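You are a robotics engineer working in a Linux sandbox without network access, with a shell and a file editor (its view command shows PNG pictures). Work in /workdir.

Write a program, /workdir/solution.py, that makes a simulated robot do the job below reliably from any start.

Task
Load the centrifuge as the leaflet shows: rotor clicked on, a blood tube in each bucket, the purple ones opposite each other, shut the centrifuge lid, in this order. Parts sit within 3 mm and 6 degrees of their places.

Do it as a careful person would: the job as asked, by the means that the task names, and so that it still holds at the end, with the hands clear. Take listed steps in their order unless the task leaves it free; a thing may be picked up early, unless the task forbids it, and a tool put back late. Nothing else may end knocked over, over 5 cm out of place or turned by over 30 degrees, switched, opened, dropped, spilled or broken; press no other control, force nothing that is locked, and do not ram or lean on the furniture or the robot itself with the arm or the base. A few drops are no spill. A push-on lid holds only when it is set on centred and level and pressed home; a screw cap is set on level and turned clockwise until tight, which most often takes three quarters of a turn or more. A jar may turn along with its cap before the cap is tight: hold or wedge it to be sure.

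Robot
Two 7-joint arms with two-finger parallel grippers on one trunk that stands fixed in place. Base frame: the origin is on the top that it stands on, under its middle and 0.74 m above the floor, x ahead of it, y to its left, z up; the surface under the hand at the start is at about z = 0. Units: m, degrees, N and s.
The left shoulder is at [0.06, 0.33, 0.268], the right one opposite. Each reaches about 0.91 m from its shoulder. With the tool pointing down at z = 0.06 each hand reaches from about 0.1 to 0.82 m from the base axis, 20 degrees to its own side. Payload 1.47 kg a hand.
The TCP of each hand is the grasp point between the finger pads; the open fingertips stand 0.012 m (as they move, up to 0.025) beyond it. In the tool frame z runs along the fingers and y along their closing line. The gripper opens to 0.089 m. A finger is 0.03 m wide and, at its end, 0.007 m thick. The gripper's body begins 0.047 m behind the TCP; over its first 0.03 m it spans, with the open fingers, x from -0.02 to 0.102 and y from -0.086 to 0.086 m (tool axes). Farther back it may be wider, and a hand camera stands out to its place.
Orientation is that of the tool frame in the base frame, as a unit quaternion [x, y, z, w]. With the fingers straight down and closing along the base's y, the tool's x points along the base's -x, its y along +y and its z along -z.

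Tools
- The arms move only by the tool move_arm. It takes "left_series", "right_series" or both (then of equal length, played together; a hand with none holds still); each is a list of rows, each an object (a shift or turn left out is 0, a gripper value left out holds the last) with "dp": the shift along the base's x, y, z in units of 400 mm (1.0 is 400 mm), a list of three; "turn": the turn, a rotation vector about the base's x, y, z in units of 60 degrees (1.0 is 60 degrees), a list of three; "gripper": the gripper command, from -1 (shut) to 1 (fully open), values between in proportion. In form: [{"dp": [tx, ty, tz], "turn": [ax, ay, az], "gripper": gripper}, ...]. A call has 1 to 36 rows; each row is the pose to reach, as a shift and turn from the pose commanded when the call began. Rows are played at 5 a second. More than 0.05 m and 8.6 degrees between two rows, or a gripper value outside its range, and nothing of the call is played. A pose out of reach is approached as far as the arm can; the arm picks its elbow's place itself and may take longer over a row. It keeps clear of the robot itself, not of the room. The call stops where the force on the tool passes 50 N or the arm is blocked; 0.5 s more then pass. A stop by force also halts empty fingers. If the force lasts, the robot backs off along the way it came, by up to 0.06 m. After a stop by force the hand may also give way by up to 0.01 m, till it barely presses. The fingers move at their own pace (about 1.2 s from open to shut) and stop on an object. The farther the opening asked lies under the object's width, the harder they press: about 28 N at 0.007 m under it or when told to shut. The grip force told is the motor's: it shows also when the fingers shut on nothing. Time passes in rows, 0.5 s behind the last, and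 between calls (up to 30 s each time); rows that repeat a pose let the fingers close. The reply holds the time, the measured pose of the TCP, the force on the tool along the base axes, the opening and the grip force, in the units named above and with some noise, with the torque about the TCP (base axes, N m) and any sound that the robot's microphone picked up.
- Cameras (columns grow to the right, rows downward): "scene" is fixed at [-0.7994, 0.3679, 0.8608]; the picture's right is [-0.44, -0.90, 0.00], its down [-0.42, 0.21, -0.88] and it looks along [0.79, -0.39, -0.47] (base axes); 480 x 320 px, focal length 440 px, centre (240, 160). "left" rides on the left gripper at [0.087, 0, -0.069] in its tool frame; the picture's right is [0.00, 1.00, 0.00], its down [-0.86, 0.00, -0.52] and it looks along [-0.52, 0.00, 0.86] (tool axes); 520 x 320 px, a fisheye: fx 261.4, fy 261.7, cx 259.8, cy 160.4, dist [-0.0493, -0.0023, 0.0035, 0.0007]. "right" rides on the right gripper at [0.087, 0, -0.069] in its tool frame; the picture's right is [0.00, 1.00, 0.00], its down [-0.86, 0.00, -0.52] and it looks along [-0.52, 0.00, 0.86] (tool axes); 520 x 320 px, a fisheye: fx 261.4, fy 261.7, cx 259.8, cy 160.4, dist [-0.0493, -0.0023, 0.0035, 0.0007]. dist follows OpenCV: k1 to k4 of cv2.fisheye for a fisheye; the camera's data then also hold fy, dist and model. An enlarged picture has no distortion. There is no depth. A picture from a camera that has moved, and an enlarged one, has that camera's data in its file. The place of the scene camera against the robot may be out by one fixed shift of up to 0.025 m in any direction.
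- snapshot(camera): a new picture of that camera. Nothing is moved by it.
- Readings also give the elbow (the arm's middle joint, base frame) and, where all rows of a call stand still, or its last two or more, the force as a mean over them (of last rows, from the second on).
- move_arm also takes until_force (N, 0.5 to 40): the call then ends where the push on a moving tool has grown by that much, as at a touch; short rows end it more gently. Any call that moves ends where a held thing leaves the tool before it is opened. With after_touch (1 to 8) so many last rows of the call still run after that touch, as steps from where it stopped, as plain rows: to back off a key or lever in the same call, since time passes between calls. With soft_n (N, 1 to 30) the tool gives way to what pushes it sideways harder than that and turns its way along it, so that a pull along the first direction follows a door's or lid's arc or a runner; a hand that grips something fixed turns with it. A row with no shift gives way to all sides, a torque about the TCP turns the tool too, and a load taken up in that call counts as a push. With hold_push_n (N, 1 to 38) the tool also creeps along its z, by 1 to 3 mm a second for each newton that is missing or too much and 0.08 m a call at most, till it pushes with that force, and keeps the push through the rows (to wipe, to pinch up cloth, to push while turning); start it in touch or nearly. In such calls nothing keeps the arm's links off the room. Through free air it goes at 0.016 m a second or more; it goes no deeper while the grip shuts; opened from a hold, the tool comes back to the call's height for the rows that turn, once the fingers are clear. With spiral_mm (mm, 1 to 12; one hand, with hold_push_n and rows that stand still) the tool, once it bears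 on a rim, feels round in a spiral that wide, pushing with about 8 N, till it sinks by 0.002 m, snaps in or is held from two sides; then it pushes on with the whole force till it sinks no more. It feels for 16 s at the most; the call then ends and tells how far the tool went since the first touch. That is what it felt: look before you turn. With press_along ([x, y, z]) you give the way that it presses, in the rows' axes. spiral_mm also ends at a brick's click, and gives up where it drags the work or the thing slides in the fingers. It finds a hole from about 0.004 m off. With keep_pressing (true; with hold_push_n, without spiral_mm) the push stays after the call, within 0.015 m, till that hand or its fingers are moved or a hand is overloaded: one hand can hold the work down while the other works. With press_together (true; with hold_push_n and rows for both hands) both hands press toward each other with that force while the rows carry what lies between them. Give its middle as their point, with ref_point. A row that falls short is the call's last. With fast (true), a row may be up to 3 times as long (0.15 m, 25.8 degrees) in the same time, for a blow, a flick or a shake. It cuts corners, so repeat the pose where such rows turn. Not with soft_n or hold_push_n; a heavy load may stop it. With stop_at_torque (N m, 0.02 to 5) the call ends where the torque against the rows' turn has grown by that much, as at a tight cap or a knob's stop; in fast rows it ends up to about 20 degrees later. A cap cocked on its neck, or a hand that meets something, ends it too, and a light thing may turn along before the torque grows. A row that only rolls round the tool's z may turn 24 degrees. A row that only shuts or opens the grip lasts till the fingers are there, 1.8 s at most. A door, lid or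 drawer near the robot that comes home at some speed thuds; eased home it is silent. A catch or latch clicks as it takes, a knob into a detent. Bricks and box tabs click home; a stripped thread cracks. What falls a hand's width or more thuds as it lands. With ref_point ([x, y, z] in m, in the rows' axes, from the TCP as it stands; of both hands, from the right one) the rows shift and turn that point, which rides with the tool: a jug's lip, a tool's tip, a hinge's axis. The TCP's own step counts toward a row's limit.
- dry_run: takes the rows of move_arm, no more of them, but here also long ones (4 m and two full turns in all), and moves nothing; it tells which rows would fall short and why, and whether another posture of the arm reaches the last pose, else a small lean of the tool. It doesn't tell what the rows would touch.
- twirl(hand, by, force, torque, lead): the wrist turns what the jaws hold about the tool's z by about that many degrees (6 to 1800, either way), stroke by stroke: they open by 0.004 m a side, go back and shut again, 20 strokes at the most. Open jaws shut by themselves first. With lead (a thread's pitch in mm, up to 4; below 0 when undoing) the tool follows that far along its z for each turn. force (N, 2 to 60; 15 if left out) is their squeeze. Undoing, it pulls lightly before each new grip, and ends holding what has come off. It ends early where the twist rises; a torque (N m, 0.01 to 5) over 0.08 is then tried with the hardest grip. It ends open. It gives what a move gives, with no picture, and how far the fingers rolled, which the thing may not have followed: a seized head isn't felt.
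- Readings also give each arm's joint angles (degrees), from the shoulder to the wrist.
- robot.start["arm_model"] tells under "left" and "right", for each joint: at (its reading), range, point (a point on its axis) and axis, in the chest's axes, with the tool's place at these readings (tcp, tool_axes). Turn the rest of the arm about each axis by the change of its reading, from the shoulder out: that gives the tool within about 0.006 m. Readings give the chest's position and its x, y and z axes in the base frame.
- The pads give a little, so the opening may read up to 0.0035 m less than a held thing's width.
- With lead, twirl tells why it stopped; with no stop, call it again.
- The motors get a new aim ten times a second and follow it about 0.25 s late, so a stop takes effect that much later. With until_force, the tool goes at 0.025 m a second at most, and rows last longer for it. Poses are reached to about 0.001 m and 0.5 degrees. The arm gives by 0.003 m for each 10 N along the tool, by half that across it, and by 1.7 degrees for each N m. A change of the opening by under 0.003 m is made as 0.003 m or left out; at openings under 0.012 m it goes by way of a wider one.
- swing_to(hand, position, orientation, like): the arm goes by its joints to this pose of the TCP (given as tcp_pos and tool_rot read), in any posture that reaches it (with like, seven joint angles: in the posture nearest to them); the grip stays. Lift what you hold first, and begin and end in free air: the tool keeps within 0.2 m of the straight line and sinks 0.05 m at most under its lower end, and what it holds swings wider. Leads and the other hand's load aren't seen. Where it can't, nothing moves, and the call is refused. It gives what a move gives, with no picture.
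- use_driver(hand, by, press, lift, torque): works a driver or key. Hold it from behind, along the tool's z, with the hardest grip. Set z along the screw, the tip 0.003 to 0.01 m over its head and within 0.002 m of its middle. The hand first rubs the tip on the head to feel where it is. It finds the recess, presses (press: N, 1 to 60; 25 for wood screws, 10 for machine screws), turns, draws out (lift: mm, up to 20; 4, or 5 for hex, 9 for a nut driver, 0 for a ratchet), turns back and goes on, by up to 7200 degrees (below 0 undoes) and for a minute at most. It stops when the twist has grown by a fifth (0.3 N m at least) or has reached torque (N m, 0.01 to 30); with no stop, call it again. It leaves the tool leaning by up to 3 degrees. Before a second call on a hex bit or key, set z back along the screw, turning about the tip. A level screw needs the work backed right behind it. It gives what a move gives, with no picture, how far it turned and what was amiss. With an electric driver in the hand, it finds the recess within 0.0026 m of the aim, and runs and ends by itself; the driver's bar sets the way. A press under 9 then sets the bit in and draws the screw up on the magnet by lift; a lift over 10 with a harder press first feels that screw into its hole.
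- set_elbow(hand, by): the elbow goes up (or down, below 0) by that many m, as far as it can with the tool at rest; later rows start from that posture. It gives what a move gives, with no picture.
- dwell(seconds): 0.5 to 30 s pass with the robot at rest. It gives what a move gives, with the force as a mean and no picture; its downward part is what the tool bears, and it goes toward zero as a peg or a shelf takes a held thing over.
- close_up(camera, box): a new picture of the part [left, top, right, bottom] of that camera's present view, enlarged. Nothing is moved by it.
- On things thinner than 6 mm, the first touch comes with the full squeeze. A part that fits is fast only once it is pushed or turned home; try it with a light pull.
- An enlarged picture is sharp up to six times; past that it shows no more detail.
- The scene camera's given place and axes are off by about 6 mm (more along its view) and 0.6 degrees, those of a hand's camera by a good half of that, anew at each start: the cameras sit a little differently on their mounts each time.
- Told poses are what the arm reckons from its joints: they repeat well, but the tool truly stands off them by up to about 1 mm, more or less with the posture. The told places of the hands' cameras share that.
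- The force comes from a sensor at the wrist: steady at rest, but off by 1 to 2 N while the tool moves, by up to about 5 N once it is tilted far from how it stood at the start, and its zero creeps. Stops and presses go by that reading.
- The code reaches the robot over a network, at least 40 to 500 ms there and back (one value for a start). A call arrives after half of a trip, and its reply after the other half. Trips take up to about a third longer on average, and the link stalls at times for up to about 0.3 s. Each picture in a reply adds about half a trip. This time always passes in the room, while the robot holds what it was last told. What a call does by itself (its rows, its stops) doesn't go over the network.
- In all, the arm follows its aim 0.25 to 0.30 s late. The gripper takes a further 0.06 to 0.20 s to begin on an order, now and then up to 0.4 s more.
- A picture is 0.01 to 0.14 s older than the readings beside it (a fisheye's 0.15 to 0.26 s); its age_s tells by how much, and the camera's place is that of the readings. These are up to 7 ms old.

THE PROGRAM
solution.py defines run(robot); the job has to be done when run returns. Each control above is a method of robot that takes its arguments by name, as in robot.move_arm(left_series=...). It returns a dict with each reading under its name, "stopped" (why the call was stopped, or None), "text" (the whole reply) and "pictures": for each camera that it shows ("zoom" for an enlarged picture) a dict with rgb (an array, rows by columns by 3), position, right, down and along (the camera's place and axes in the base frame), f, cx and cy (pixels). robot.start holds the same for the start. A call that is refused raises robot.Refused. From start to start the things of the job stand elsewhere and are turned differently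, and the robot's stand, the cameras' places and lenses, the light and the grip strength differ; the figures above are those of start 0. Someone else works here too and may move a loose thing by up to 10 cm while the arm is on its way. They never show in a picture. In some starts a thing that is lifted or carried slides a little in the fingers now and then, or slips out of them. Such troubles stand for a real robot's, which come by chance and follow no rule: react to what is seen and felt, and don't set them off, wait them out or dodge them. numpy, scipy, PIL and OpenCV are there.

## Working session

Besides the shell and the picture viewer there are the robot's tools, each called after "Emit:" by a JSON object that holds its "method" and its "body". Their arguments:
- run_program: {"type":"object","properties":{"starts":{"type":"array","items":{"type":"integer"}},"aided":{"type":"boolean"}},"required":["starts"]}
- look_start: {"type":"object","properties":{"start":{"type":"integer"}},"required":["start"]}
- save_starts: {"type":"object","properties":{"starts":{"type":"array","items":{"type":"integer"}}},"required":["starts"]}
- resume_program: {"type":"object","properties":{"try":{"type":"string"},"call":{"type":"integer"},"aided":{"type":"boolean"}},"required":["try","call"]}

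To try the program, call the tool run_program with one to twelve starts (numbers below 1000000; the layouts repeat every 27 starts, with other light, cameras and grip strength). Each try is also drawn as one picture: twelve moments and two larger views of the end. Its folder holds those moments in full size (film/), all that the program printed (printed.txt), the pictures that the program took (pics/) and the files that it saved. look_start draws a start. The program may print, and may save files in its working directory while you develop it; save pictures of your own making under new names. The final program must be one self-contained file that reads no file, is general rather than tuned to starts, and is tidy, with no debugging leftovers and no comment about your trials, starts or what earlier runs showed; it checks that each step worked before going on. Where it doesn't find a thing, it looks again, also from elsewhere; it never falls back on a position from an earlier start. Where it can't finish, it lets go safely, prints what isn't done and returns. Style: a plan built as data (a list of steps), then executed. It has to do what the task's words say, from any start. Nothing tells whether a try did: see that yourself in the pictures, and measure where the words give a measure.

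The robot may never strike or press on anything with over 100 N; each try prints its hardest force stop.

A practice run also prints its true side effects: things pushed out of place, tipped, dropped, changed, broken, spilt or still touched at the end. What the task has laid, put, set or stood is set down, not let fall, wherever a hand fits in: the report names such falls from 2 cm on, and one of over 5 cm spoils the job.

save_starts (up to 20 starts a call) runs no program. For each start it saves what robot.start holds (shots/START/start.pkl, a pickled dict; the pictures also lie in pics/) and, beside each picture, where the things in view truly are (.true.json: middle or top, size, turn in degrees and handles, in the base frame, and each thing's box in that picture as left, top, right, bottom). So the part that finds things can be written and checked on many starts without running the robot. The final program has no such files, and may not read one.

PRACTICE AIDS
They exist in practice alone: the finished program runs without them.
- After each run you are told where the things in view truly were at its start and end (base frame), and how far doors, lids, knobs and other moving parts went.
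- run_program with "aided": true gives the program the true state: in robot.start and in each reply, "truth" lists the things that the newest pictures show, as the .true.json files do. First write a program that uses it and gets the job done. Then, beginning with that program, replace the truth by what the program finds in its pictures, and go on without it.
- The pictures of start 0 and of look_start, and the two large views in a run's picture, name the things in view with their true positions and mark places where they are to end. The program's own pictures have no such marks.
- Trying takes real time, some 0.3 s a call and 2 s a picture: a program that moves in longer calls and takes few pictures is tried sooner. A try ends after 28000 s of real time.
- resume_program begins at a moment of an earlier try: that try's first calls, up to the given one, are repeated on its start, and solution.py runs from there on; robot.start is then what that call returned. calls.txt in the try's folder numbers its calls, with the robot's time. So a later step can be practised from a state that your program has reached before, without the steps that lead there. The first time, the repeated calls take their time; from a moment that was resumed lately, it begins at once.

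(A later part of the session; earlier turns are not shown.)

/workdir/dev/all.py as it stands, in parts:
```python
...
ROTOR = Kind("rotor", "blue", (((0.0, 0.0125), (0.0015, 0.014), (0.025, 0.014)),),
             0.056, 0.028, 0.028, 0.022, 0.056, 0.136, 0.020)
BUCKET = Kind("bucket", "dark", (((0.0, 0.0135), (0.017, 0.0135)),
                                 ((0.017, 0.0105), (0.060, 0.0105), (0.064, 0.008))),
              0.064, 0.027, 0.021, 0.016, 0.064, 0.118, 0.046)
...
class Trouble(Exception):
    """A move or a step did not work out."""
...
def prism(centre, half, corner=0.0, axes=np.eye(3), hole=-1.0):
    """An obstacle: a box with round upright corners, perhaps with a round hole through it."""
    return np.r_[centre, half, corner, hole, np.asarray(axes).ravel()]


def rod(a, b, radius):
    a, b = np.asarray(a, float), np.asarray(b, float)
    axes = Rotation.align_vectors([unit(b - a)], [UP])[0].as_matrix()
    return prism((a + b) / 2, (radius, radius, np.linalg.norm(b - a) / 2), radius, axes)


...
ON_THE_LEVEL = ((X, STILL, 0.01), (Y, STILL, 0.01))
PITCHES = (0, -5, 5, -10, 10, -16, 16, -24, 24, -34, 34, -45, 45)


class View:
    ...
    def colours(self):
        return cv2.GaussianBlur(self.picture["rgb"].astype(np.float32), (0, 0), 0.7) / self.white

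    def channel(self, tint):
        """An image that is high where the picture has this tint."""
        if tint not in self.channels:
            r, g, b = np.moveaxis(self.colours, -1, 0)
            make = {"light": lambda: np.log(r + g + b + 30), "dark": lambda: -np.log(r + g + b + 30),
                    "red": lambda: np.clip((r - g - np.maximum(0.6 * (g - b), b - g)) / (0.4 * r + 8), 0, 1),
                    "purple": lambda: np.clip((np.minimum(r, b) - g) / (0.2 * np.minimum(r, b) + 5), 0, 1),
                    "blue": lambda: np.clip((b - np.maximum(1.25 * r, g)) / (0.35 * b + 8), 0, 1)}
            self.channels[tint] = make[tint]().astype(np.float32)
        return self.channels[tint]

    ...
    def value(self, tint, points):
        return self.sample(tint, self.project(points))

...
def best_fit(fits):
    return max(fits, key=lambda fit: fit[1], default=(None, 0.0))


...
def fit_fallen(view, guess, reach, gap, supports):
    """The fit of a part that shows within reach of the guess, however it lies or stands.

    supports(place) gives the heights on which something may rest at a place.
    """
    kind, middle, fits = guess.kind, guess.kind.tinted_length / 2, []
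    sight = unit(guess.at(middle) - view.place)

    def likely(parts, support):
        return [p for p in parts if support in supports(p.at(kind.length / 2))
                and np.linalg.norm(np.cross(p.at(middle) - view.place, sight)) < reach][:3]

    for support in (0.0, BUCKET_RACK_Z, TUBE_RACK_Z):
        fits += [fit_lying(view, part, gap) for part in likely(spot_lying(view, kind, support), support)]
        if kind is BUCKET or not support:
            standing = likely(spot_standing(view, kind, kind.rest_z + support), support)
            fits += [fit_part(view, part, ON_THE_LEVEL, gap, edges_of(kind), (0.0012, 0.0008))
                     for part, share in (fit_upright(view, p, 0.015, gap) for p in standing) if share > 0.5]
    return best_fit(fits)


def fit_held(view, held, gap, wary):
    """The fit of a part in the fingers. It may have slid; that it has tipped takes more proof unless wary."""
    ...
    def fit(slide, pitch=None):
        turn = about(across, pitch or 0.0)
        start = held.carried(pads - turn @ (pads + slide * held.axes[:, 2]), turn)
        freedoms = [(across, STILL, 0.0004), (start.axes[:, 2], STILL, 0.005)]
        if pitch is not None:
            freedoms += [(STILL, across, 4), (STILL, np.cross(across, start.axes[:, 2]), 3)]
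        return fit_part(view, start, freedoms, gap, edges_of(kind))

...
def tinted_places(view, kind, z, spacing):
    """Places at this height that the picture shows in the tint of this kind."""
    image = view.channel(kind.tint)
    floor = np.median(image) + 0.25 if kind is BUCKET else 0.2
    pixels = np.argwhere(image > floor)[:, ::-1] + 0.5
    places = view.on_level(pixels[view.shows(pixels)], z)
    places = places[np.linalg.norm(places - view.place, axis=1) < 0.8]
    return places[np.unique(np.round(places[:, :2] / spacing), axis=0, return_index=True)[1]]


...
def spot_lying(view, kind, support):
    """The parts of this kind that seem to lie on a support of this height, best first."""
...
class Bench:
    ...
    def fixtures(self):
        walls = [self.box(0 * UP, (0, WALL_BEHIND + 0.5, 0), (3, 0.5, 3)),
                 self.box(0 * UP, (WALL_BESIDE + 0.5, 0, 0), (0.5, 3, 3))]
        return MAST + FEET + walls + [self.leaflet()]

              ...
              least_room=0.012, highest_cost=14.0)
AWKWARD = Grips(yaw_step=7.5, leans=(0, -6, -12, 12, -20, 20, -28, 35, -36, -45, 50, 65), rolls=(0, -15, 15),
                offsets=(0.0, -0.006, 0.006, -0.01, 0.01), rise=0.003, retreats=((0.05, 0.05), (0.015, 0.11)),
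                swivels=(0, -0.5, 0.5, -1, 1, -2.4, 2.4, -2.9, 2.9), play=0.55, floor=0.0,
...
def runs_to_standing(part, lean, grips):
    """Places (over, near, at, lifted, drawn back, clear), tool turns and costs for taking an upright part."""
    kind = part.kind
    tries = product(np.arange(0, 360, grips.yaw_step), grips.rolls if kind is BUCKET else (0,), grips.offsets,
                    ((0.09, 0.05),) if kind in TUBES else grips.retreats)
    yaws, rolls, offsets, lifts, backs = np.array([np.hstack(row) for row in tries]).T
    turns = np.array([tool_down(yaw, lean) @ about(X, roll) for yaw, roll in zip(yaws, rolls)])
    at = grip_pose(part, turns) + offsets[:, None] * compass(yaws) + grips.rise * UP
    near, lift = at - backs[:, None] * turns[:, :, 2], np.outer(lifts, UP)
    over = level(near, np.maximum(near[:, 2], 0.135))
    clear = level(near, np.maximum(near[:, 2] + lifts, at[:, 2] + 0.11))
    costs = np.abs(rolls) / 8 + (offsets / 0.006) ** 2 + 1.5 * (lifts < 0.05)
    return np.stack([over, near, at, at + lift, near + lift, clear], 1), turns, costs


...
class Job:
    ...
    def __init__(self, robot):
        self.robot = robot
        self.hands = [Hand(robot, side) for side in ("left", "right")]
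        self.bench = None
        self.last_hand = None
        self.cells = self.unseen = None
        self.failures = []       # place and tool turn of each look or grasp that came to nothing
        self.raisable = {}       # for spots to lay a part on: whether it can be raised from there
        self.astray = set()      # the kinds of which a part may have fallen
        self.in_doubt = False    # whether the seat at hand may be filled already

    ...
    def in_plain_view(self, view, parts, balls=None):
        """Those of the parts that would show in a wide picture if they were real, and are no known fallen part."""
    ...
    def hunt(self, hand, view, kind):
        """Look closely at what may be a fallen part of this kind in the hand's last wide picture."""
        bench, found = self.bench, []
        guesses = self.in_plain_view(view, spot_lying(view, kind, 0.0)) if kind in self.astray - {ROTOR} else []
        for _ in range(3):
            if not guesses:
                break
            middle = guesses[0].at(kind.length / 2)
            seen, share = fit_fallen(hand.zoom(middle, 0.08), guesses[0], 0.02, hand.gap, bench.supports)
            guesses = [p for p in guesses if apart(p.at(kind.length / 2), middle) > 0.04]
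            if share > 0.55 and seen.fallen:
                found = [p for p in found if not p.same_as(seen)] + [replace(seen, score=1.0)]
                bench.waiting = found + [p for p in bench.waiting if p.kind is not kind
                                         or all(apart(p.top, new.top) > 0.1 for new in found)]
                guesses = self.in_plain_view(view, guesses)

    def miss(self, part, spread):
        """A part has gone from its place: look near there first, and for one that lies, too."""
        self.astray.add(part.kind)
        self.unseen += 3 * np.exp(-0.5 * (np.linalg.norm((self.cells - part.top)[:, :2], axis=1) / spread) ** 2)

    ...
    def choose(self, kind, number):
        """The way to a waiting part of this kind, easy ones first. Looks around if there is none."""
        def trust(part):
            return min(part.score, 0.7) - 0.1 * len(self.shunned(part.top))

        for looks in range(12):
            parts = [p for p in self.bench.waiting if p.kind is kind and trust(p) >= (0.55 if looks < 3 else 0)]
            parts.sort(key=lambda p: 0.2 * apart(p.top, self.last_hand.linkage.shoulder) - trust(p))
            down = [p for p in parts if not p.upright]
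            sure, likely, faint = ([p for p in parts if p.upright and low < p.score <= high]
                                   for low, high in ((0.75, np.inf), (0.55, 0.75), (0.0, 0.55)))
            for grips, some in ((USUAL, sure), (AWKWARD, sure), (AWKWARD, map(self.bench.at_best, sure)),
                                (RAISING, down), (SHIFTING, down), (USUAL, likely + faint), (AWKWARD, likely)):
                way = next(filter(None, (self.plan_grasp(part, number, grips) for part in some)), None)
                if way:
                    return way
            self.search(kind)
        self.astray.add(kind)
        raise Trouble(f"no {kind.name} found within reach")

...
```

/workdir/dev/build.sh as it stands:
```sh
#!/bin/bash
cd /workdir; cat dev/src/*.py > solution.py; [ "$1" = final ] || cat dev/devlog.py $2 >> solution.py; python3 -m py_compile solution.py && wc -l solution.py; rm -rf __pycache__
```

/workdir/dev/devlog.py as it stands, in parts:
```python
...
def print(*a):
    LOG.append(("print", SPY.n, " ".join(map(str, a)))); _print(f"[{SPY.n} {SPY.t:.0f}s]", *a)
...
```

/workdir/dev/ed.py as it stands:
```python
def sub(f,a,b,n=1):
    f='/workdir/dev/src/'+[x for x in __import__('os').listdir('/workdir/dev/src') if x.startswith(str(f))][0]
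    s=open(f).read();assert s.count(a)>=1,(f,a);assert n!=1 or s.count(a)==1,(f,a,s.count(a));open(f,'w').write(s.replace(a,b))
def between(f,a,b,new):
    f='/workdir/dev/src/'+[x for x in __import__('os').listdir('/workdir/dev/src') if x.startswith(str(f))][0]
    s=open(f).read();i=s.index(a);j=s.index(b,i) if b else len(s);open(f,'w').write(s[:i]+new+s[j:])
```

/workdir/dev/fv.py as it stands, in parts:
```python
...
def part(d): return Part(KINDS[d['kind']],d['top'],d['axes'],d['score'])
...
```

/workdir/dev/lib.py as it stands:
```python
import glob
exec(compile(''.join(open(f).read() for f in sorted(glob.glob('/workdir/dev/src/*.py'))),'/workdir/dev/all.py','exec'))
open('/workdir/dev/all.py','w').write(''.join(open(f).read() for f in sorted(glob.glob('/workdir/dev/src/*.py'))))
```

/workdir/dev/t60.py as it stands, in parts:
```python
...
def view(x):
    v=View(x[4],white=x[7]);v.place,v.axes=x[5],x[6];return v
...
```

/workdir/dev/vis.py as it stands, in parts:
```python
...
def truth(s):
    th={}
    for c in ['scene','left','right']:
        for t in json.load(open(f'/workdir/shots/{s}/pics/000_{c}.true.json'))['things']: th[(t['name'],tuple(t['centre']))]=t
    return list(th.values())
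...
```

```bash
cd /workdir/dev; cat src/2_arm.py src/4_hand.py
```

```text
# ---------------------------------------------------------------- model of the robot
CAMERA_PLACE = np.array([0.087, 0.0, -0.0695])
CAMERA_AXES = np.array([[0.0, -0.8559, -0.5171], [1.0, 0.0, 0.0], [0.0, -0.5171, 0.8559]])
JOINT_WEIGHTS = np.array([1, 1.3, 0.7, 1, 0.5, 0.6, 0.35])
MAST = [rod((0, 0, 0), (0, 0, 0.09), 0.045), prism((-0.01, 0, 0.095), (0.085, 0.03, 0.012)),
        rod((-0.066, 0, 0.085), (-0.066, 0, 0.13), 0.036),
        rod((-0.005, 0, 0.1), (-0.19, 0, 0.75), 0.022), prism((-0.17, 0, 0.85), (0.07, 0.07, 0.11))]
# The room around each arm's foot that the robot keeps its hands out of.
FEET = [shape for y in (-0.33, 0.33) for shape in (prism((0.054, y, 0), (0.093, 0.069, 0.088), 0.069),
                                                   rod((0.06, y, 0), (0.06, y, 0.16), 0.061))]


def joint_distances(some, others):
    return cdist(some * JOINT_WEIGHTS, others * JOINT_WEIGHTS)


def link_balls(side):
    """Balls (link, x, y, z, radius) that cover the stretched arm, measured from its shoulder."""
    limbs = [(0, (0, 0, -0.235), (0, 0, -0.11), 0.05, 4), (1, (0, 0, -0.08), (0, 0, 0), 0.052, 4),
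             (2, (0, -0.088, -0.005), (0, -0.088, 0.125), 0.05, 4),
             (2, (0, -0.04, 0.125), (0, 0, 0.15), 0.05, 2),
             (3, (0, 0, 0.2), (0.0525, 0, 0.293), 0.048, 3),
             (3, (0.0525, -0.035, 0.293), (0.0525, 0.04, 0.293), 0.046, 2),
             (4, (0.0525, 0.082, 0.293), (-0.025, 0.082, 0.395), 0.048, 4),
             (4, (-0.025, 0.03, 0.4), (-0.025, 0, 0.47), 0.047, 3),
             (5, (-0.025, 0.031, 0.515), (-0.025, 0.062, 0.555), 0.038, 2),
             (5, (-0.025, 0.062, 0.595), (-0.025, 0.062, 0.6355), 0.04, 2),
             (6, (-0.025, 0, 0.6355), (-0.101, 0, 0.6355), 0.046, 3),
             (6, (-0.101, 0, 0.675), (-0.101, 0, 0.715), 0.042, 2)]
    balls = np.array([(link, *p, r) for link, a, b, r, n in limbs for p in np.linspace(a, b, n)])
    return balls * [1, 1, 1 if side == "left" else -1, 1, 1]


def hand_balls(gap, load):
    """Balls (x, y, z, radius, precision) that cover the hand and its load, in the tool's frame.

    What is placed precisely may pass closer: on a straight move its clearance counts that much more.
    """
    tip = fingertip(gap)
    joint = np.array([gap / 2 + 0.008, tip - 0.043])
    knuckle = np.array([0.047 + 0.36 * gap, -0.031 - 0.37 * gap])
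    balls = [(0.058, 0, -0.105, 0.018, 2), (-0.037, 0, -0.1, 0.027, 2)]
    for s in (-1, 1):
        balls += [(0.093, s * 0.007, -0.08, 0.019, 2.5)]
        balls += [(x, s * (gap / 2 + 0.003), tip - 0.005, 0.005, 4) for x in (-0.011, 0, 0.011)]
        balls += [(x, s * (gap / 2 + 0.005), tip - 0.02, 0.008, 4) for x in (-0.008, 0.008)]
        balls += [(0, s * y, z, r, 3) for (y, z), r in zip(np.linspace(joint, knuckle, 3), (0.013, 0.011, 0.01))]
        balls += [(0, s * 0.012, -0.066, 0.024, 2), (0, s * 0.034, -0.064, 0.024, 2),
                  (0, s * 0.022, -0.103, 0.033, 2), (0, s * 0.01, -0.138, 0.04, 1.5),
                  (0, s * 0.046, -0.16, 0.014, 1.5)]
    if load is not None:
        radius = load.kind.width / 2
        depths = np.linspace(radius, load.kind.length - radius, 3)
        balls += [(*load.at(d), radius + 0.002, 4) for d in depths]
        if load.kind is ROTOR:
            rings = ring_centres(load) - 0.006 * load.axes[:, 2]
            balls += [(*c, RING_OUTER + 0.002, 4) for c in rings]
    return np.array(balls)


def ring_centres(rotor):
    return rotor.at(RING_DEPTH) + RING_PITCH * compass(60.0 * np.arange(6)) @ rotor.axes.T


class Linkage:
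    """Forward and inverse kinematics of one arm, for many postures at once (radians)."""

    def __init__(self, start, side):
        model = start["arm_model"][side]
        chest, chest_axes = np.array(start["chest position"]), np.array(start["chest axes"])
        points = np.array(model["point"] + [model["tcp"]]) @ chest_axes + chest
        axes = np.vstack([unit(np.array(model["axis"])), model["tool_axes"]]) @ chest_axes
        for i, angle in enumerate(model["at"]):
            back = about(axes[i], -angle)
            points[i + 1:] = (points[i + 1:] - points[i]) @ back.T + points[i]
            axes[i + 1:] = axes[i + 1:] @ back.T
        self.points, self.axes = points, axes[:7]
        self.tool_axes = Rotation.from_matrix(axes[7:].T).as_matrix()
        self.shoulder = points[0]
        self.limits = np.radians(np.array(model["range"]) + np.outer([6, 4, 6, 3, 6, 6, 8], [1, -1]))
        self.balls = link_balls(side)

    def frames(self, q):
        """Turn and shift of the foot and of each link against the stretched arm."""
        turns, shifts = [np.tile(np.eye(3), (len(q), 1, 1))], [np.zeros((len(q), 3))]
        for i in range(7):
            pivot = turns[-1] @ self.points[i] + shifts[-1]
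            turns.append(turns[-1] @ Rotation.from_rotvec(q[:, i, None] * self.axes[i]).as_matrix())
            shifts.append(pivot - turns[-1] @ self.points[i])
        return np.stack(turns, 1), np.stack(shifts, 1)

    def tool(self, q):
        turns, shifts = self.frames(q)
        return turns[:, 7] @ self.points[7] + shifts[:, 7], turns[:, 7] @ self.tool_axes

    def upright(self, bearing, radius, z):
        """Elbow-up postures with the fingers straight down, or the nearest to them."""
        upper, fore = np.hypot(0.0525, 0.293), np.hypot(0.0775, 0.3425)
        out, high = radius - 0.076, z + 0.247 - self.shoulder[2]
        bend = np.arccos(np.clip((out ** 2 + high ** 2 - upper ** 2 - fore ** 2)
                                 / (2 * upper * fore), -0.92, 0.97))
        pitch = np.arctan2(out, high) - np.arctan2(fore * np.sin(bend), upper + fore * np.cos(bend))
        q = np.zeros((len(bend), 7))
        q[:, 0] = bearing * self.axes[0, 2]
        q[:, 1] = pitch - np.arctan2(0.0525, 0.293)
        q[:, 3] = bend + np.arctan2(0.0525, 0.293) + np.arctan2(0.0775, 0.3425)
        q[:, 5] = np.pi - q[:, 1] - q[:, 3]
        return q

    def solve(self, places, turns, swivel=0.0, seed=None):
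        """Postures for these tool poses with the third joint at swivel, and which ones hold."""
        if seed is None:
            wrist = places - 0.247 * turns[:, :, 2] - self.shoulder
            q = self.upright(np.arctan2(wrist[:, 1], wrist[:, 0]), np.hypot(wrist[:, 0], wrist[:, 1]),
                             wrist[:, 2] + self.shoulder[2] - 0.247)
            rest = self.tool(q)[1].transpose(0, 2, 1) @ turns
            roll = np.arctan2(rest[:, 1, 0] - rest[:, 0, 1], rest[:, 0, 0] + rest[:, 1, 1])
            q[:, 6], q[:, 2] = roll * self.axes[6, 2], swivel
            backhand = np.abs(q[:, 2]) > np.pi / 2
            q[backhand, :2] = q[backhand, :2] * [1, -1] + [np.pi, 0]
        else:
            q = np.array(np.broadcast_to(seed, (len(places), 7)))
        free, busy = [0, 1, 3, 4, 5, 6], np.arange(len(q))
        for _ in range(30):
            turn, shift = self.frames(q[busy])
            tcp = turn[:, 7] @ self.points[7] + shift[:, 7]
            twist = turns[busy] @ (turn[:, 7] @ self.tool_axes).transpose(0, 2, 1)
            miss = np.c_[places[busy] - tcp, 0.3 * Rotation.from_matrix(twist).as_rotvec()]
            axes = np.einsum("nijk,ik->nij", turn[:, :7], self.axes)
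            pivots = np.einsum("nijk,ik->nij", turn[:, :7], self.points[:7]) + shift[:, :7]
            slope = np.concatenate([np.cross(axes, tcp[:, None] - pivots), 0.3 * axes], 2)[:, free]
            normal = slope @ slope.transpose(0, 2, 1) + 1e-4 * np.eye(6)
            step = np.linalg.solve(normal, slope @ miss[..., None])[..., 0]
            q[np.ix_(busy, free)] += step / np.maximum(1, np.abs(step).max(1, keepdims=True) / 0.4)
            busy = busy[np.abs(miss).max(1) > 3e-4]
            if not len(busy):
                break
        if seed is None:
            q[:, [0, 6]] = wrap(q[:, [0, 6]], 2 * np.pi)
        holds = self.within_limits(q) & (q[:, 3] > np.radians(38))
        holds[busy] = False
        return q, holds

    def within_limits(self, q):
        return ((q > self.limits[:, 0]) & (q < self.limits[:, 1])).all(1)

    def body(self, q, gap, load=None):
        """Centres (posture, ball, xyz), radii, precisions and link numbers of the covering balls."""
        hand = hand_balls(gap, load)
        links = np.r_[self.balls[:, 0], np.full(len(hand), 7)].astype(int)
        stretched = np.vstack([self.balls[:, 1:4] + self.shoulder,
                               hand[:, :3] @ self.tool_axes.T + self.points[7]])
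        turns, shifts = self.frames(q)
        centres = np.einsum("nbij,bj->nbi", turns[:, links], stretched) + shifts[:, links]
        precisions = np.r_[np.ones(len(self.balls)), hand[:, 4]]
        return centres, np.r_[self.balls[:, 4], hand[:, 3]], precisions, links


@dataclass
class Space:
    """The free room for one arm, given obstacles, the other arm's balls and the hand's state."""
    linkage: Linkage
    prisms: np.ndarray
    other: np.ndarray
    gap: float
    load: Part = None
    precise: bool = False

    def room(self, centres, radii, precisions):
        """How far each ball is from the obstacles and from the other arm."""
        room = (distance_to(self.prisms, centres) - radii) * (precisions if self.precise else 1)
        to_other = (cdist(centres.reshape(-1, 3), self.other[:, :3]) - self.other[:, 3]).min(1)
        return np.minimum(room, to_other.reshape(room.shape) - radii - 0.012)

    def hand_room(self, places, turns):
        """The room that the hand alone has at each of these tool poses."""
        balls = hand_balls(self.gap, self.load)
        return self.room(places[:, None] + balls[:, :3] @ turns.transpose(0, 2, 1), *balls[:, 3:].T).min(1)

    def clearances(self, q):
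        """For each posture: the room that the links have, and the room that the hand has."""
        centres, radii, precisions, links = self.linkage.body(np.atleast_2d(q), self.gap, self.load)
        room = self.room(centres, radii, precisions)
        arm = room[:, (links >= 2) & (links < 7)].min(1)
        for far, near in ((links >= 5, links <= 2), (links == 7, (links >= 3) & (links <= 5))):
            a, b = centres[:, far], centres[:, near]
            squares = (a * a).sum(2)[:, :, None] + (b * b).sum(2)[:, None] - 2 * a @ b.transpose(0, 2, 1)
            gaps = np.sqrt(np.maximum(squares, 0)) - radii[far, None] - radii[near]
            arm = np.minimum(arm, gaps.min((1, 2)) - 0.008)
        return np.c_[arm, room[:, links == 7].min(1)]

    def clearance(self, q):
        return self.clearances(q).min(1)

    def passable(self, a, b, margin, barred):
        """Whether the joints can go straight from a to b. The margin may be less toward tight ends."""
        count = int(np.abs((b - a) * [0.7, 0.7, 0.3, 0.5, 0.2, 0.3, 0.12]).sum() / 0.015) + 3
        q = np.linspace(a, b, count)
        to_barred = joint_distances(q, barred)
        if (to_barred < np.minimum(0.1, to_barred[0])).any():
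            return False
        growth, ends = np.outer(np.arange(count), [0.0003, 0.002]), self.clearances(q[[0, -1]]) - 0.004
        need = np.minimum(np.minimum(ends[0] + growth, ends[1] + growth[::-1]), margin)
        return all((self.clearances(q[some]) >= need[some]).all() for some in (slice(1, None, 6), slice(None)))

    def stations(self, start, goal):
        """Postures to go by: back from both ends, and with the fingers down at several heights."""
        linkage, ends = self.linkage, np.array([start, goal])
        places, turns = linkage.tool(ends)
        found = []
        for rise, way_out in product((0.05, 0.12, 0.22), (UP, -turns[:, :, 2])):
            q, holds = linkage.solve(places + rise * way_out, turns, seed=ends)
            found += [np.r_[p[:6], roll] for p in q[holds] for roll in ends[:, 6]]
        bearings = np.linspace(start[0], goal[0], 3) * linkage.axes[0, 2]
        radii = [0.17, 0.26, 0.38, *np.hypot(*(places - linkage.shoulder)[:, :2].T)]
        grid = np.array(list(product(bearings, radii, (0.24, 0.33, 0.43, 0.54), ends[:, 6])))
        q = linkage.upright(*grid.T[:3])
        q[:, 6] = grid[:, 3]
        q = np.vstack([np.reshape(found, (-1, 7)), q])
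        return q[linkage.within_limits(q)]

    def by_stations(self, start, goal, margin, barred):
        """The postures of the shortest free way over the stations, or None."""
        stations = self.stations(start, goal)
        nodes = np.vstack([start, goal, stations[self.clearance(stations) > margin + 0.004]])
        cost = joint_distances(nodes, nodes) + 0.3
        queue = sorted((cost[0, j] + (j != 1) * cost[j, 1], cost[0, j], 0, j) for j in range(1, len(nodes)))
        ways, checks = {0: []}, 0
        while queue and checks < 400 and 1 not in ways:
            _, so_far, i, j = heapq.heappop(queue)
            checks += j not in ways
            if j not in ways and self.passable(nodes[i], nodes[j], margin, barred):
                ways[j] = ways[i] + [nodes[j]]
                for k in set(range(len(nodes))) - set(ways):
                    total = so_far + cost[j, k]
                    heapq.heappush(queue, (total + 1.5 * (k != 1) * cost[k, 1], total, j, k))
        return ways.get(1)

    def by_wandering(self, start, goal, margin, barred):
        """The postures of a crooked way, found by growing a tree of short steps from each end, or None."""
        linkage, chance = self.linkage, np.random.default_rng(0)
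        trees, parents = [start[None], goal[None]], [[0], [0]]
        at_ends = self.clearances(np.array([start, goal])) - 0.003

        def branch(side, node):
            return (branch(side, parents[side][node]) if node else []) + [trees[side][node]]

        for side in np.arange(400) % 2:
            nodes, others = trees[side], trees[1 - side]
            targets = np.vstack([chance.choice(nodes, 30), chance.choice(others, 10)])
            targets += chance.normal(0, 0.4, targets.shape) / JOINT_WEIGHTS
            roots = joint_distances(targets, nodes).argmin(1)
            steps = 0.15 * unit((targets - nodes[roots]) * JOINT_WEIGHTS) / JOINT_WEIGHTS
            tips = nodes[roots] + steps
            free = linkage.within_limits(tips) & (linkage.tool(tips)[1][:, 2, 2] < -0.4)
            free &= (joint_distances(tips, barred) > 0.1).all(1)
            for q in (tips, tips - steps / 3, tips - steps / 1.5):
                need = np.minimum(at_ends[side] + joint_distances(q, nodes[:1]) * [0.015, 0.06], margin + 0.004)
                free &= (self.clearances(q) > need).all(1)
            trees[side] = np.vstack([nodes, tips[free]])
            parents[side] += list(roots[free])
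            if free.any():
                gaps = joint_distances(tips[free], others)
                new, old = np.unravel_index(gaps.argmin(), gaps.shape)
                if self.passable(tips[free][new], others[old], margin, barred):
                    way = branch(side, len(nodes) + new) + branch(1 - side, old)[::-1]
                    return self.straightened(way[::-1] if side else way, margin, barred)
        return None

    def straightened(self, way, margin, barred):
        """The postures of a way after its first, without those that can be passed by."""
        if len(way) == 1:
            return []
        reach = next((k for k in range(len(way) - 1, 1, -1) if self.passable(way[0], way[k], margin, barred)), 1)
        return [way[reach]] + self.straightened(way[reach:], margin, barred)

    def route(self, start, goal, barred):
        """A free way to goal that keeps off the barred postures, as roomy as can be found, or None."""
        tries = ((self.by_stations, 0.035), (self.by_stations, 0.025),
                 (self.by_wandering, 0.025), (self.by_wandering, 0.012))
        return next(filter(None, (find(start, goal, margin, barred) for find, margin in tries)), None)


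# ---------------------------------------------------------------- one hand
class Hand:
    """One arm with its gripper and camera: what it was last told, and what it last read."""

    def __init__(self, robot, side):
        self.robot, self.side = robot, side
        self.linkage = Linkage(robot.start, side)
        self.lens = robot.start["pictures"][side]
        self.fix, self.white = np.zeros(6), np.ones(3)
        self.spindle = None      # where this hand's own camera finds the spindle
        self.load = None         # the part that it holds, in the tool's frame
        self.barred = np.zeros((0, 7))       # postures that the robot has refused
        self.read(robot.start)
        self.aim = self.place, self.turn

    def read(self, reply):
        self.place = np.array(reply[f"{self.side}_tcp_pos"])
        self.turn = Rotation.from_quat(reply[f"{self.side}_tool_rot"]).as_matrix()
        self.posture = np.radians(reply[f"{self.side}_joint angles"])
        self.force = np.array(reply[f"{self.side}_ft_force"])
        self.gap = reply[f"{self.side}_finger_gap"]
        self.stopped = reply.get("stopped")
        self.clicked = any(f"heard: {sound}" in reply.get("text", "") for sound in ("snap", "click"))

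    @property
    def held(self):
        return self.load.carried(self.place, self.turn)

    def balls(self, postures=None, first_link=0):
        """Balls (x, y, z, radius) that cover this arm, as it stands or in each of the postures."""
        q = np.atleast_2d(self.posture if postures is None else postures)
        centres, radii, _, links = self.linkage.body(q, self.gap, self.load)
        keep = links >= first_link
        return np.c_[centres[:, keep].reshape(-1, 3), np.tile(radii[keep], len(q))]

    def distance(self, postures, others):
        """How near this arm comes to the other balls in each of the postures."""
        balls = self.balls(postures, 2)
        gaps = (cdist(balls[:, :3], others[:, :3]) - others[:, 3]).min(1) - balls[:, 3] - 0.004
        return gaps.reshape(len(np.atleast_2d(postures)), -1).min(1)

    def bar(self, posture):
        self.barred = np.vstack([self.barred, posture])

    def swing(self, posture):
        """Go to a posture by the joints. False if the robot refuses."""
        places, turns = self.linkage.tool(posture[None])
        try:
            self.read(self.robot.swing_to(
                hand=self.side, position=places[0].tolist(), like=np.degrees(posture).tolist(),
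                orientation=Rotation.from_matrix(turns[0]).as_quat().tolist()))
        except self.robot.Refused:
            self.bar((self.posture + posture) / 2)
            return False
        self.aim = (self.place, self.turn) if self.stopped else (places[0], turns[0])
        return True

    def series(self, poses):
        place, turn = self.aim
        rows = [{"dp": ((p - place) / 0.4).tolist(),
                 "turn": (Rotation.from_matrix(r @ turn.T).as_rotvec(degrees=True) / 60).tolist()}
                for p, r in poses]
        return {f"{self.side}_series": rows}

    def reaches(self, places):
        """Whether the robot would take the tool through these places."""
        return "fall short" not in self.robot.dry_run(**self.series((p, self.aim[1]) for p in places))["text"]

    def follow(self, poses, **options):
        """Take the tool through these poses, a row each."""
        self.read(self.robot.move_arm(**self.series(poses), **options))
        self.aim = (self.place, self.turn) if self.stopped or "soft_n" in options else poses[-1]

    def slide(self, *corners, turn=None, step=0.025, **options):
        """Take the tool straight from corner to corner, turning it on the first leg. False if stopped."""
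        place, start = self.aim
        turn = start if turn is None else turn
        total = np.linalg.norm(np.diff([place, *corners], axis=0), axis=1).sum()
        poses, step = [], max(step, total / 30)
        for corner in corners:
            twist = Rotation.from_matrix(turn @ start.T).as_rotvec()
            count = int(max(np.linalg.norm(corner - place) / step, np.linalg.norm(twist) / 0.1)) + 1
            poses += [(place + s * (corner - place), Rotation.from_rotvec(s * twist).as_matrix() @ start)
                      for s in np.arange(1, count + 1) / count]
            place, start = corner, turn
        self.follow(poses, **options)
        return not self.stopped

    def open(self, gap):
        command = float(np.clip(2 * gap / 0.089 - 1, -1, 1))
        self.read(self.robot.move_arm(**{f"{self.side}_series": [{"gripper": command}]}))

    def view_from(self, place, turn):
        """The geometry of a wide picture taken with the tool at this pose."""
        right, down, along = (turn @ CAMERA_AXES).T
        picture = dict(self.lens, position=place + turn @ CAMERA_PLACE, right=right, down=down, along=along)
        return View(picture, self.fix)

    def look(self):
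        return View(self.robot.snapshot(camera=self.side)["pictures"][self.side], self.fix, self.white)

    def zoom(self, point, half):
        """An enlarged picture of all that lies within half of the point."""
        wide = self.view_from(self.place, self.turn)
        reach = min(half / wide.pixel_size(point), wide.size[1] / 2)
        middle = np.clip(wide.project(point), reach, wide.size - reach)
        box = np.round(np.r_[middle - reach, middle + reach]).astype(int).tolist()
        return View(self.robot.close_up(camera=self.side, box=box)["pictures"]["zoom"], self.fix, self.white)
```

```bash
cd /workdir/dev; cp -r src src_032; cat > /tmp/e.py <<'EOF'
from ed import *
sub(7,"""        self.astray = set()      # the kinds of which a part may have fallen
""","")
sub(7,"guesses = self.in_plain_view(view, spot_lying(view, kind, 0.0)) if kind in self.astray - {ROTOR} else []",
      "guesses = [] if kind in (ROTOR, None) else self.in_plain_view(view, spot_lying(view, kind, 0.0))")
sub(7,'''        """A part has gone from its place: look near there first, and for one that lies, too."""
        self.astray.add(part.kind)
''','''        """A part has gone from its place: look near there first."""
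''')
sub(7,"""        self.astray.add(kind)
        raise Trouble(f"no {kind.name} found""","""        raise Trouble(f"no {kind.name} found""")
sub(7,"""            self.astray.add(kind)
            return False""","""            return False""")
# saturation gate
sub(3,'''                    "blue": lambda: np.clip((b - np.maximum(1.25 * r, g)) / (0.35 * b + 8), 0, 1)}''',
'''                    "blue": lambda: np.clip((b - np.maximum(1.25 * r, g)) / (0.35 * b + 8), 0, 1),
                    "colour": lambda: np.ptp(self.colours, axis=-1) / (self.colours.max(-1) + 30)}''')
sub(3,'''    image = view.channel(kind.tint)
    floor = np.median(image) + 0.25 if kind is BUCKET else 0.2
    pixels = np.argwhere(image > floor)[:, ::-1] + 0.5
''','''    image = view.channel(kind.tint)
    tinted = (image > np.median(image) + 0.25) & (view.channel("colour") < GREY) if kind is BUCKET else image > 0.2
    pixels = np.argwhere(tinted)[:, ::-1] + 0.5
''')
sub(3,'''PITCHES = (0, -5, 5, -10, 10, -16, 16, -24, 24, -34, 34, -45, 45)
''','''PITCHES = (0, -5, 5, -10, 10, -16, 16, -24, 24, -34, 34, -45, 45)
GREY = 0.35              # a bucket shows less colour than this
''')
sub(3,'''    return best_fit(fits)


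def fit_held''','''    return best_fit(fit for fit in fits if kind is not BUCKET or np.median(view.value("colour", fit[0].spine)) < GREY)


def fit_held''')
# rolls
sub(6,"rolls=(0, -15, 15),\n                offsets","rolls=(0, -7, 7, -15, 15),\n                offsets")
sub(6,"costs = np.abs(rolls) / 8 + (offsets / 0.006) ** 2","costs = (rolls / 7) ** 2 + (offsets / 0.006) ** 2")
EOF
PYTHONPATH=. python3 /tmp/e.py; grep -n astray src/*.py; cat t59.py | head -60; cat t49.py
```

```text
src/6_ways.py:224:    astray = np.linalg.norm(places - np.linspace(places[0], places[-1], 9), axis=1).max()
src/6_ways.py:226:    if astray < 0.09 and dip < 0.025 and np.abs(goal - start).max() < 3.3:
"""collect accepted fits of fallen parts"""
from fv import *
import pickle,glob
out=[]
for d in sorted(glob.glob('/workdir/runs/02[4-9]_start*'))+sorted(glob.glob('/workdir/runs/03*_start*')):
    run=d[14:17]+':'+d.split('start')[1]
    try: _,L=load(run)
    except Exception: continue
    F=[e for e in L if e[0]=='fit_part' and e[2]['free']=='fallen' and e[2]['share']>0.45 and part(e[2]['seen']).fallen]
    if not F: continue
    L,V=views(run)
    for e in F:
        if e[1] in V:
            v=V[e[1]];out.append((run,e[1],e[2]['seen'],e[2]['share'],v.picture,v.place,v.axes,v.white,e[2]['gap']))
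    print(run,len(F),end='; ',flush=True)
pickle.dump(out,open('/tmp/fallen.pkl','wb'));print(len(out))
"""planning of recoveries"""
from mock import *
def setup(s,kind):
    d=vis.start(s);c,r,b=vis.cframe(s);c=c+0.012*b;T=vis.truth(s)
    job=Job(Mock(d));fake(job);B=job.bench=Bench(c,heading(r));B.rotor_degrees=B.degrees
    for hand in job.hands:
        if rolls_over(hand,job.far_space(hand,job.column(job.other(hand))),c+RIM_Z*UP) is not None: hand.spindle=c
    job.last_hand=job.hands[0]
    P=[Part(k,level(t['centre'],k.rest_z),np.eye(3),1.0) for t in T for k in [{'rotor':ROTOR,'bucket':BUCKET,'blood tube':RED}.get(t['name'])] if k and t['tilt']<10]
    P.sort(key=lambda p:p.kind is not ROTOR)
    if kind is BUCKET: B.vacated=[p for p in P if p.kind is not RED];B.waiting=[p for p in P if p.kind is RED]
    else: tubes=[p for p in P if p.kind is RED];B.vacated=[p for p in P if p not in tubes[:2]];B.waiting=[replace(p,kind=PURPLE) for p in tubes[:2]]
    B.seated=[B.seat(ROTOR,0,c)]+[B.seat(BUCKET,n,c) for n in range(5 if kind is BUCKET else 6)]+([B.seat(RED,n,c) for n in(1,2,4)] if kind is RED else [])
    def nosearch(*a): raise Trouble('unreachable')
    job.search=nosearch
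    return job,P
def recover(job,part):
    B=job.bench;B.waiting.append(part);out=[];k=part.kind
    try:
        for _ in range(4):
            w=job.choose(k,5);h=w.hand;h.gap=w.grips.gap(k);job.approach(h,w.postures);B.waiting.remove(w.goal);h.gap=k.width
            h.load=gripped(w.goal,w.places[2],w.turns[2]);put(h,w.postures[-1])
            out.append(f"{h.side[0]}{'U' if w.grips is USUAL else 'A' if w.grips is AWKWARD else 'R' if w.grips is RAISING else 'S'}{lean_of(w.turns[0])}:{w.cost:.0f}")
            v=job.plan_seating(h,h.load,5);done=bool(v);v=v or job.plan_standing(h,h.load) or job.plan_laying(h,h.load)
            out.append(('seat' if done else 'stand' if v.goal.upright else 'lay')+str(lean_of(v.turns[0])))
            job.approach(h,v.postures);h.load=None;put(h,v.postures[0])
            if done: break
            B.waiting.append(v.goal)
    except Trouble as e: out.append('!!'+str(e))
    return ' '.join(out)
if __name__=='__main__':
    if sys.argv[1]=='26':
      for toward in (26,206):
        job,P=setup(26,BUCKET);t0=time.time()
        print(toward,recover(job,lying(BUCKET,0.032,np.array([-0.077,0.299,0.012]),toward)),f'{time.time()-t0:.0f}s',flush=True)
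    rng=np.random.default_rng(int(sys.argv[1]))
    for s in range(int(sys.argv[1])%2,27,2):
        for kind in (BUCKET,RED):
            job,P=setup(s,kind);B=job.bench
            while 1:
                src=rng.choice([p for p in P if p.kind is kind]);m=src.top+rng.uniform()*(B.spindle-src.top)+rng.normal(0,0.05,3)
                part=lying(kind,kind.length/2,level(m,(kind.width+kind.girth)/4),rng.uniform(0,360))
                if distance_to(B.close_by(None,-1)+B.housing(),part.spine).min()>kind.width/2: break
            t0=time.time();print(s,kind.name[:3],np.round(distance_to(B.housing(),part.spine[[0,-1]]),2),np.round(distance_to(B.close_by(None,-1),part.spine[[0,3,-1]]),2),recover(job,part),f'{time.time()-t0:.0f}s',flush=True)
```

```bash
cd /workdir/dev; cat > /tmp/e.py <<'EOF'
from ed import *
sub(2,'''# The room around each arm's foot that the robot keeps its hands out of.
FEET = [shape for y in (-0.33, 0.33) for shape in (prism((0.054, y, 0), (0.093, 0.069, 0.088), 0.069),
                                                   rod((0.06, y, 0), (0.06, y, 0.16), 0.061))]
''','''# The room around the middle of the mast and each arm's foot that the robot keeps its arms out of.
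KEEP_OUT = [rod((-0.076, 0, 0.35), (-0.119, 0, 0.5), 0.05),
            *(prism((0.054, y, 0), (0.093, 0.069, 0.088), 0.069) for y in (-0.33, 0.33)),
            *(rod((0.06, y, 0), (0.06, y, 0.16), 0.061) for y in (-0.33, 0.33))]
''')
sub(5,"MAST + FEET + walls","MAST + KEEP_OUT + walls")
EOF
PYTHONPATH=. python3 /tmp/e.py; grep -n FEET *.py src/*.py | head; ./build.sh dev; timeout 200 python3 t49.py 26 | head -2
```

```text
all.py:187:FEET = [shape for y in (-0.33, 0.33) for shape in (prism((0.054, y, 0), (0.093, 0.069, 0.088), 0.069),
all.py:1162:        return MAST + FEET + walls + [self.leaflet()]
t56.py:24:            m=(distance_to(MAST,c[0])-r)[keep];ft=(distance_to(FEET,c[0])-r)[keep]
t58.py:17:            R.append([a]+[(distance_to(pr,c)-hb[:,3]).min(1) for pr in (FEET,B.housing()+B.lid(100),MAST)])
2157 solution.py
26 lR44:11 seat-42 4s
206 !!the other arm is in the way 6sTraceback (most recent call last):
  File "/workdir/dev/t49.py", line 44, in <module>
    t0=time.time();print(s,kind.name[:3],np.round(distance_to(B.housing(),part.spine[[0,-1]]),2),np.round(distance_to(B.close_by(None,-1),part.spine[[0,3,-1]]),2),recover(job,part),f'{time.time()-t0:.0f}s',flush=True)
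                   ~~~~~^^^^^^^^^^^^^^^^^^^^^^^^^^^^^^^^^^^^^^^^^^^^^^^^^^^^^^^^^^^^^^^^^^^^^^^^^^^^^^^^^^^^^^^^^^^^^^^^^^^^^^^^^^^^^^^^^^^^^^^^^^^^^^^^^^^^^^^^^^^^^^^^^^^^^^^^^^^^^^^^^^^^^^^^^^^^^^^^^^^^^^^^^^^^^^^^^
BrokenPipeError: [Errno 32] Broken pipe
Exception ignored on flushing sys.stdout:
BrokenPipeError: [Errno 32] Broken pipe
```

```bash
cd /workdir/dev; python3 - <<'EOF'
import vis
for t in vis.truth(26):
    if t['name']=='bucket': print({k:t[k] for k in t if k not in('box',)})
EOF
python3 lg.py 031:$(ls /workdir/runs | grep 031_ | sed 's/.*start//' | awk '$1%27==26' | head -1) | grep -v waiting | grep -n -i -E "lying|fallen|plan|lean" | tail -12 | cut -c1-220; cat mock.py | head -60
```

```text
{'name': 'bucket', 'centre': [0.384, -0.006, 0.032], 'size': [0.027, 0.026, 0.064], 'yaw': 16.0, 'tilt': 0, 'foot_top_z': [0.0, 0.064]}
{'name': 'bucket', 'centre': [0.392, 0.124, 0.032], 'size': [0.027, 0.026, 0.064], 'yaw': -152.0, 'tilt': 0, 'foot_top_z': [0.0, 0.064]}
{'name': 'bucket', 'centre': [0.304, -0.059, 0.032], 'size': [0.027, 0.026, 0.064], 'yaw': -87.0, 'tilt': 0, 'foot_top_z': [0.0, 0.064]}
{'name': 'bucket', 'centre': [0.511, 0.235, 0.032], 'size': [0.027, 0.026, 0.064], 'yaw': -39.0, 'tilt': 0, 'foot_top_z': [0.0, 0.064]}
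{'name': 'bucket', 'centre': [-0.077, 0.299, 0.012], 'size': [0.027, 0.026, 0.064], 'yaw': 116.0, 'tilt': 87, 'foot_top_z': [-0.007, 0.031]}
{'name': 'bucket', 'centre': [0.248, -0.04, 0.032], 'size': [0.027, 0.026, 0.064], 'yaw': 126.0, 'tilt': 0, 'foot_top_z': [0.0, 0.064]}
286:   fit bucket fallen [222.0 167.8 59.7] d [40.9 40.0 46.0] tilt 173.8 share 0.46
291:   fit bucket fallen [174.7 127.6 60.1] d [52.7 58.0 46.4] tilt 173.1 share 0.50
292:   chosen bucket [-107 291] right 12.1 lean 45
308:   chosen bucket [-107 291] right 17.2 lean -25
317:   fit bucket fallen [-107.7 291.8 13.7] d [-0.7 0.6 0.0] tilt 1.3 share 0.87
338:   chosen bucket [383 -5] left 4.3 lean 8
365:   chosen red tube [81 154] right 5.3 lean -18
393:   chosen red tube [116 112] right 1.2 lean -8
417:   chosen red tube [154 144] right 1.0 lean 0
441:   chosen red tube [191 179] right 1.4 lean -8
465:   chosen purple tube [123 182] right 1.9 lean -18
489:   chosen purple tube [161 213] right 0.9 lean -8
"""offline planner test: perception replaced by the truth, motion by ideal kinematics"""
import sys,time; sys.path.insert(0,'/workdir/dev')
from lib import *
import vis
class Mock:
    class Refused(Exception): pass
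    def __init__(s,start): s.start=start; s.swings=0; s.travel=0
def fake(job):
    def swing(h,q):
        job.robot.swings+=1; job.robot.travel+=np.degrees(np.abs(q-h.posture).max())
        p,r=h.linkage.tool(q[None]);h.place,h.turn,h.posture=p[0],r[0],q;h.aim=(p[0],r[0]);h.stopped=None;return True
    for h in job.hands: h.swing=lambda q,h=h:swing(h,q)
def put(h,q):
    p,r=h.linkage.tool(q[None]);h.place,h.turn,h.posture=p[0],r[0],q
def lean_of(R): return round(float(np.degrees(np.arcsin(R[2,0]))))
def trial(s,seed=None):
    d=vis.start(s);c,r,b=vis.cframe(s);c=c+0.012*b;T=vis.truth(s)
    job=Job(Mock(d));fake(job);B=job.bench=Bench(c,heading(r));out=[];t0=time.process_time()
    for hand in sorted(job.hands,key=lambda h:apart(h.linkage.shoulder,c)):
        P=rolls_over(hand,job.far_space(hand,job.column(job.other(hand))),c+RIM_Z*UP)
        if P is None: out.append(hand.side[0].upper()+'-');continue
        job.approach(hand,P);put(hand,P[-1]);hand.spindle=c;out.append(hand.side[0].upper()+str(round(np.degrees(np.arccos(-hand.turn[2,2]+-1e-9)))))
    for t in T:
        k={'rotor':ROTOR,'bucket':BUCKET,'blood tube':RED}.get(t['name'])
        if k: B.waiting.append(Part(k,level(t['centre'],k.rest_z),np.eye(3),1.0))
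    B.rotor_degrees=B.degrees
    def nosearch(*a): raise Trouble('unreachable '+str([p.top[:2].round(3) for p in B.waiting if p.kind is k]))
    job.search=nosearch
    for k in (ROTOR,BUCKET,RED):
        n=0
        for _ in range(10):
            if not [p for p in B.waiting if p.kind is k]: break
            try:
                w=job.choose(k,n);part=w.goal
                h=w.hand;h.gap=w.grips.gap(k);job.approach(h,w.postures);B.waiting.remove(part);h.gap=k.width
                if w.grips is USUAL: B.vacated.append(part)
                h.load=gripped(part,w.places[2],w.turns[2]);put(h,w.postures[-1])
                L=lean_of(w.turns[0]);out.append(f"{h.side[0].upper()}{w.cost:.1f}"+(f'/{L}' if L else ''))
                if w.grips is not USUAL: out.append(f"<yaw {heading(w.turns[0][:,0]):.0f} roll {np.degrees(np.arcsin(w.turns[0][2,1])):.0f} off {(w.places[2]-grip_pose(part,w.turns[2]))[:2].round(3)} lift {w.places[3,2]-w.places[2,2]:.3f} q {np.degrees(w.postures[2]).round()} room {job.room_to_take(h,part,w.grips).clearances(w.postures).min(0).round(3)}>")
                v=job.plan_seating(h,h.load,n)
                if v: B.seated.append(v.goal);n+=1
                else: v=job.plan_standing(h,h.load);B.waiting.append(v.goal);out.append('park')
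                job.approach(h,v.postures);h.load=None;put(h,v.postures[0])
            except Trouble as e:
                out.append(f'!!{e}')
                for h in job.hands: h.load=None
                if 'unreach' in str(e): break
        out.append('|')
    w=cheapest(job.plan_shutting(h) for h in job.workers)
    if np.isfinite(w.cost):
        try: job.approach(w.hand,w.postures)
        except Trouble as e: out.append(f'!!{e}')
        out.append(f'lid {w.hand.side[0]} {w.cost:.1f} {lean_of(w.turns[0])} {lean_of(w.turns[-1])}')
    else: out.append('!!lid')
    print(s,' '.join(out),'swings',job.robot.swings,round(job.robot.travel),f'cpu {time.process_time()-t0:.0f}',flush=True)
if __name__=='__main__':
    for s in (map(int,sys.argv[1:]) if sys.argv[1:] else range(27)): trial(s)
```

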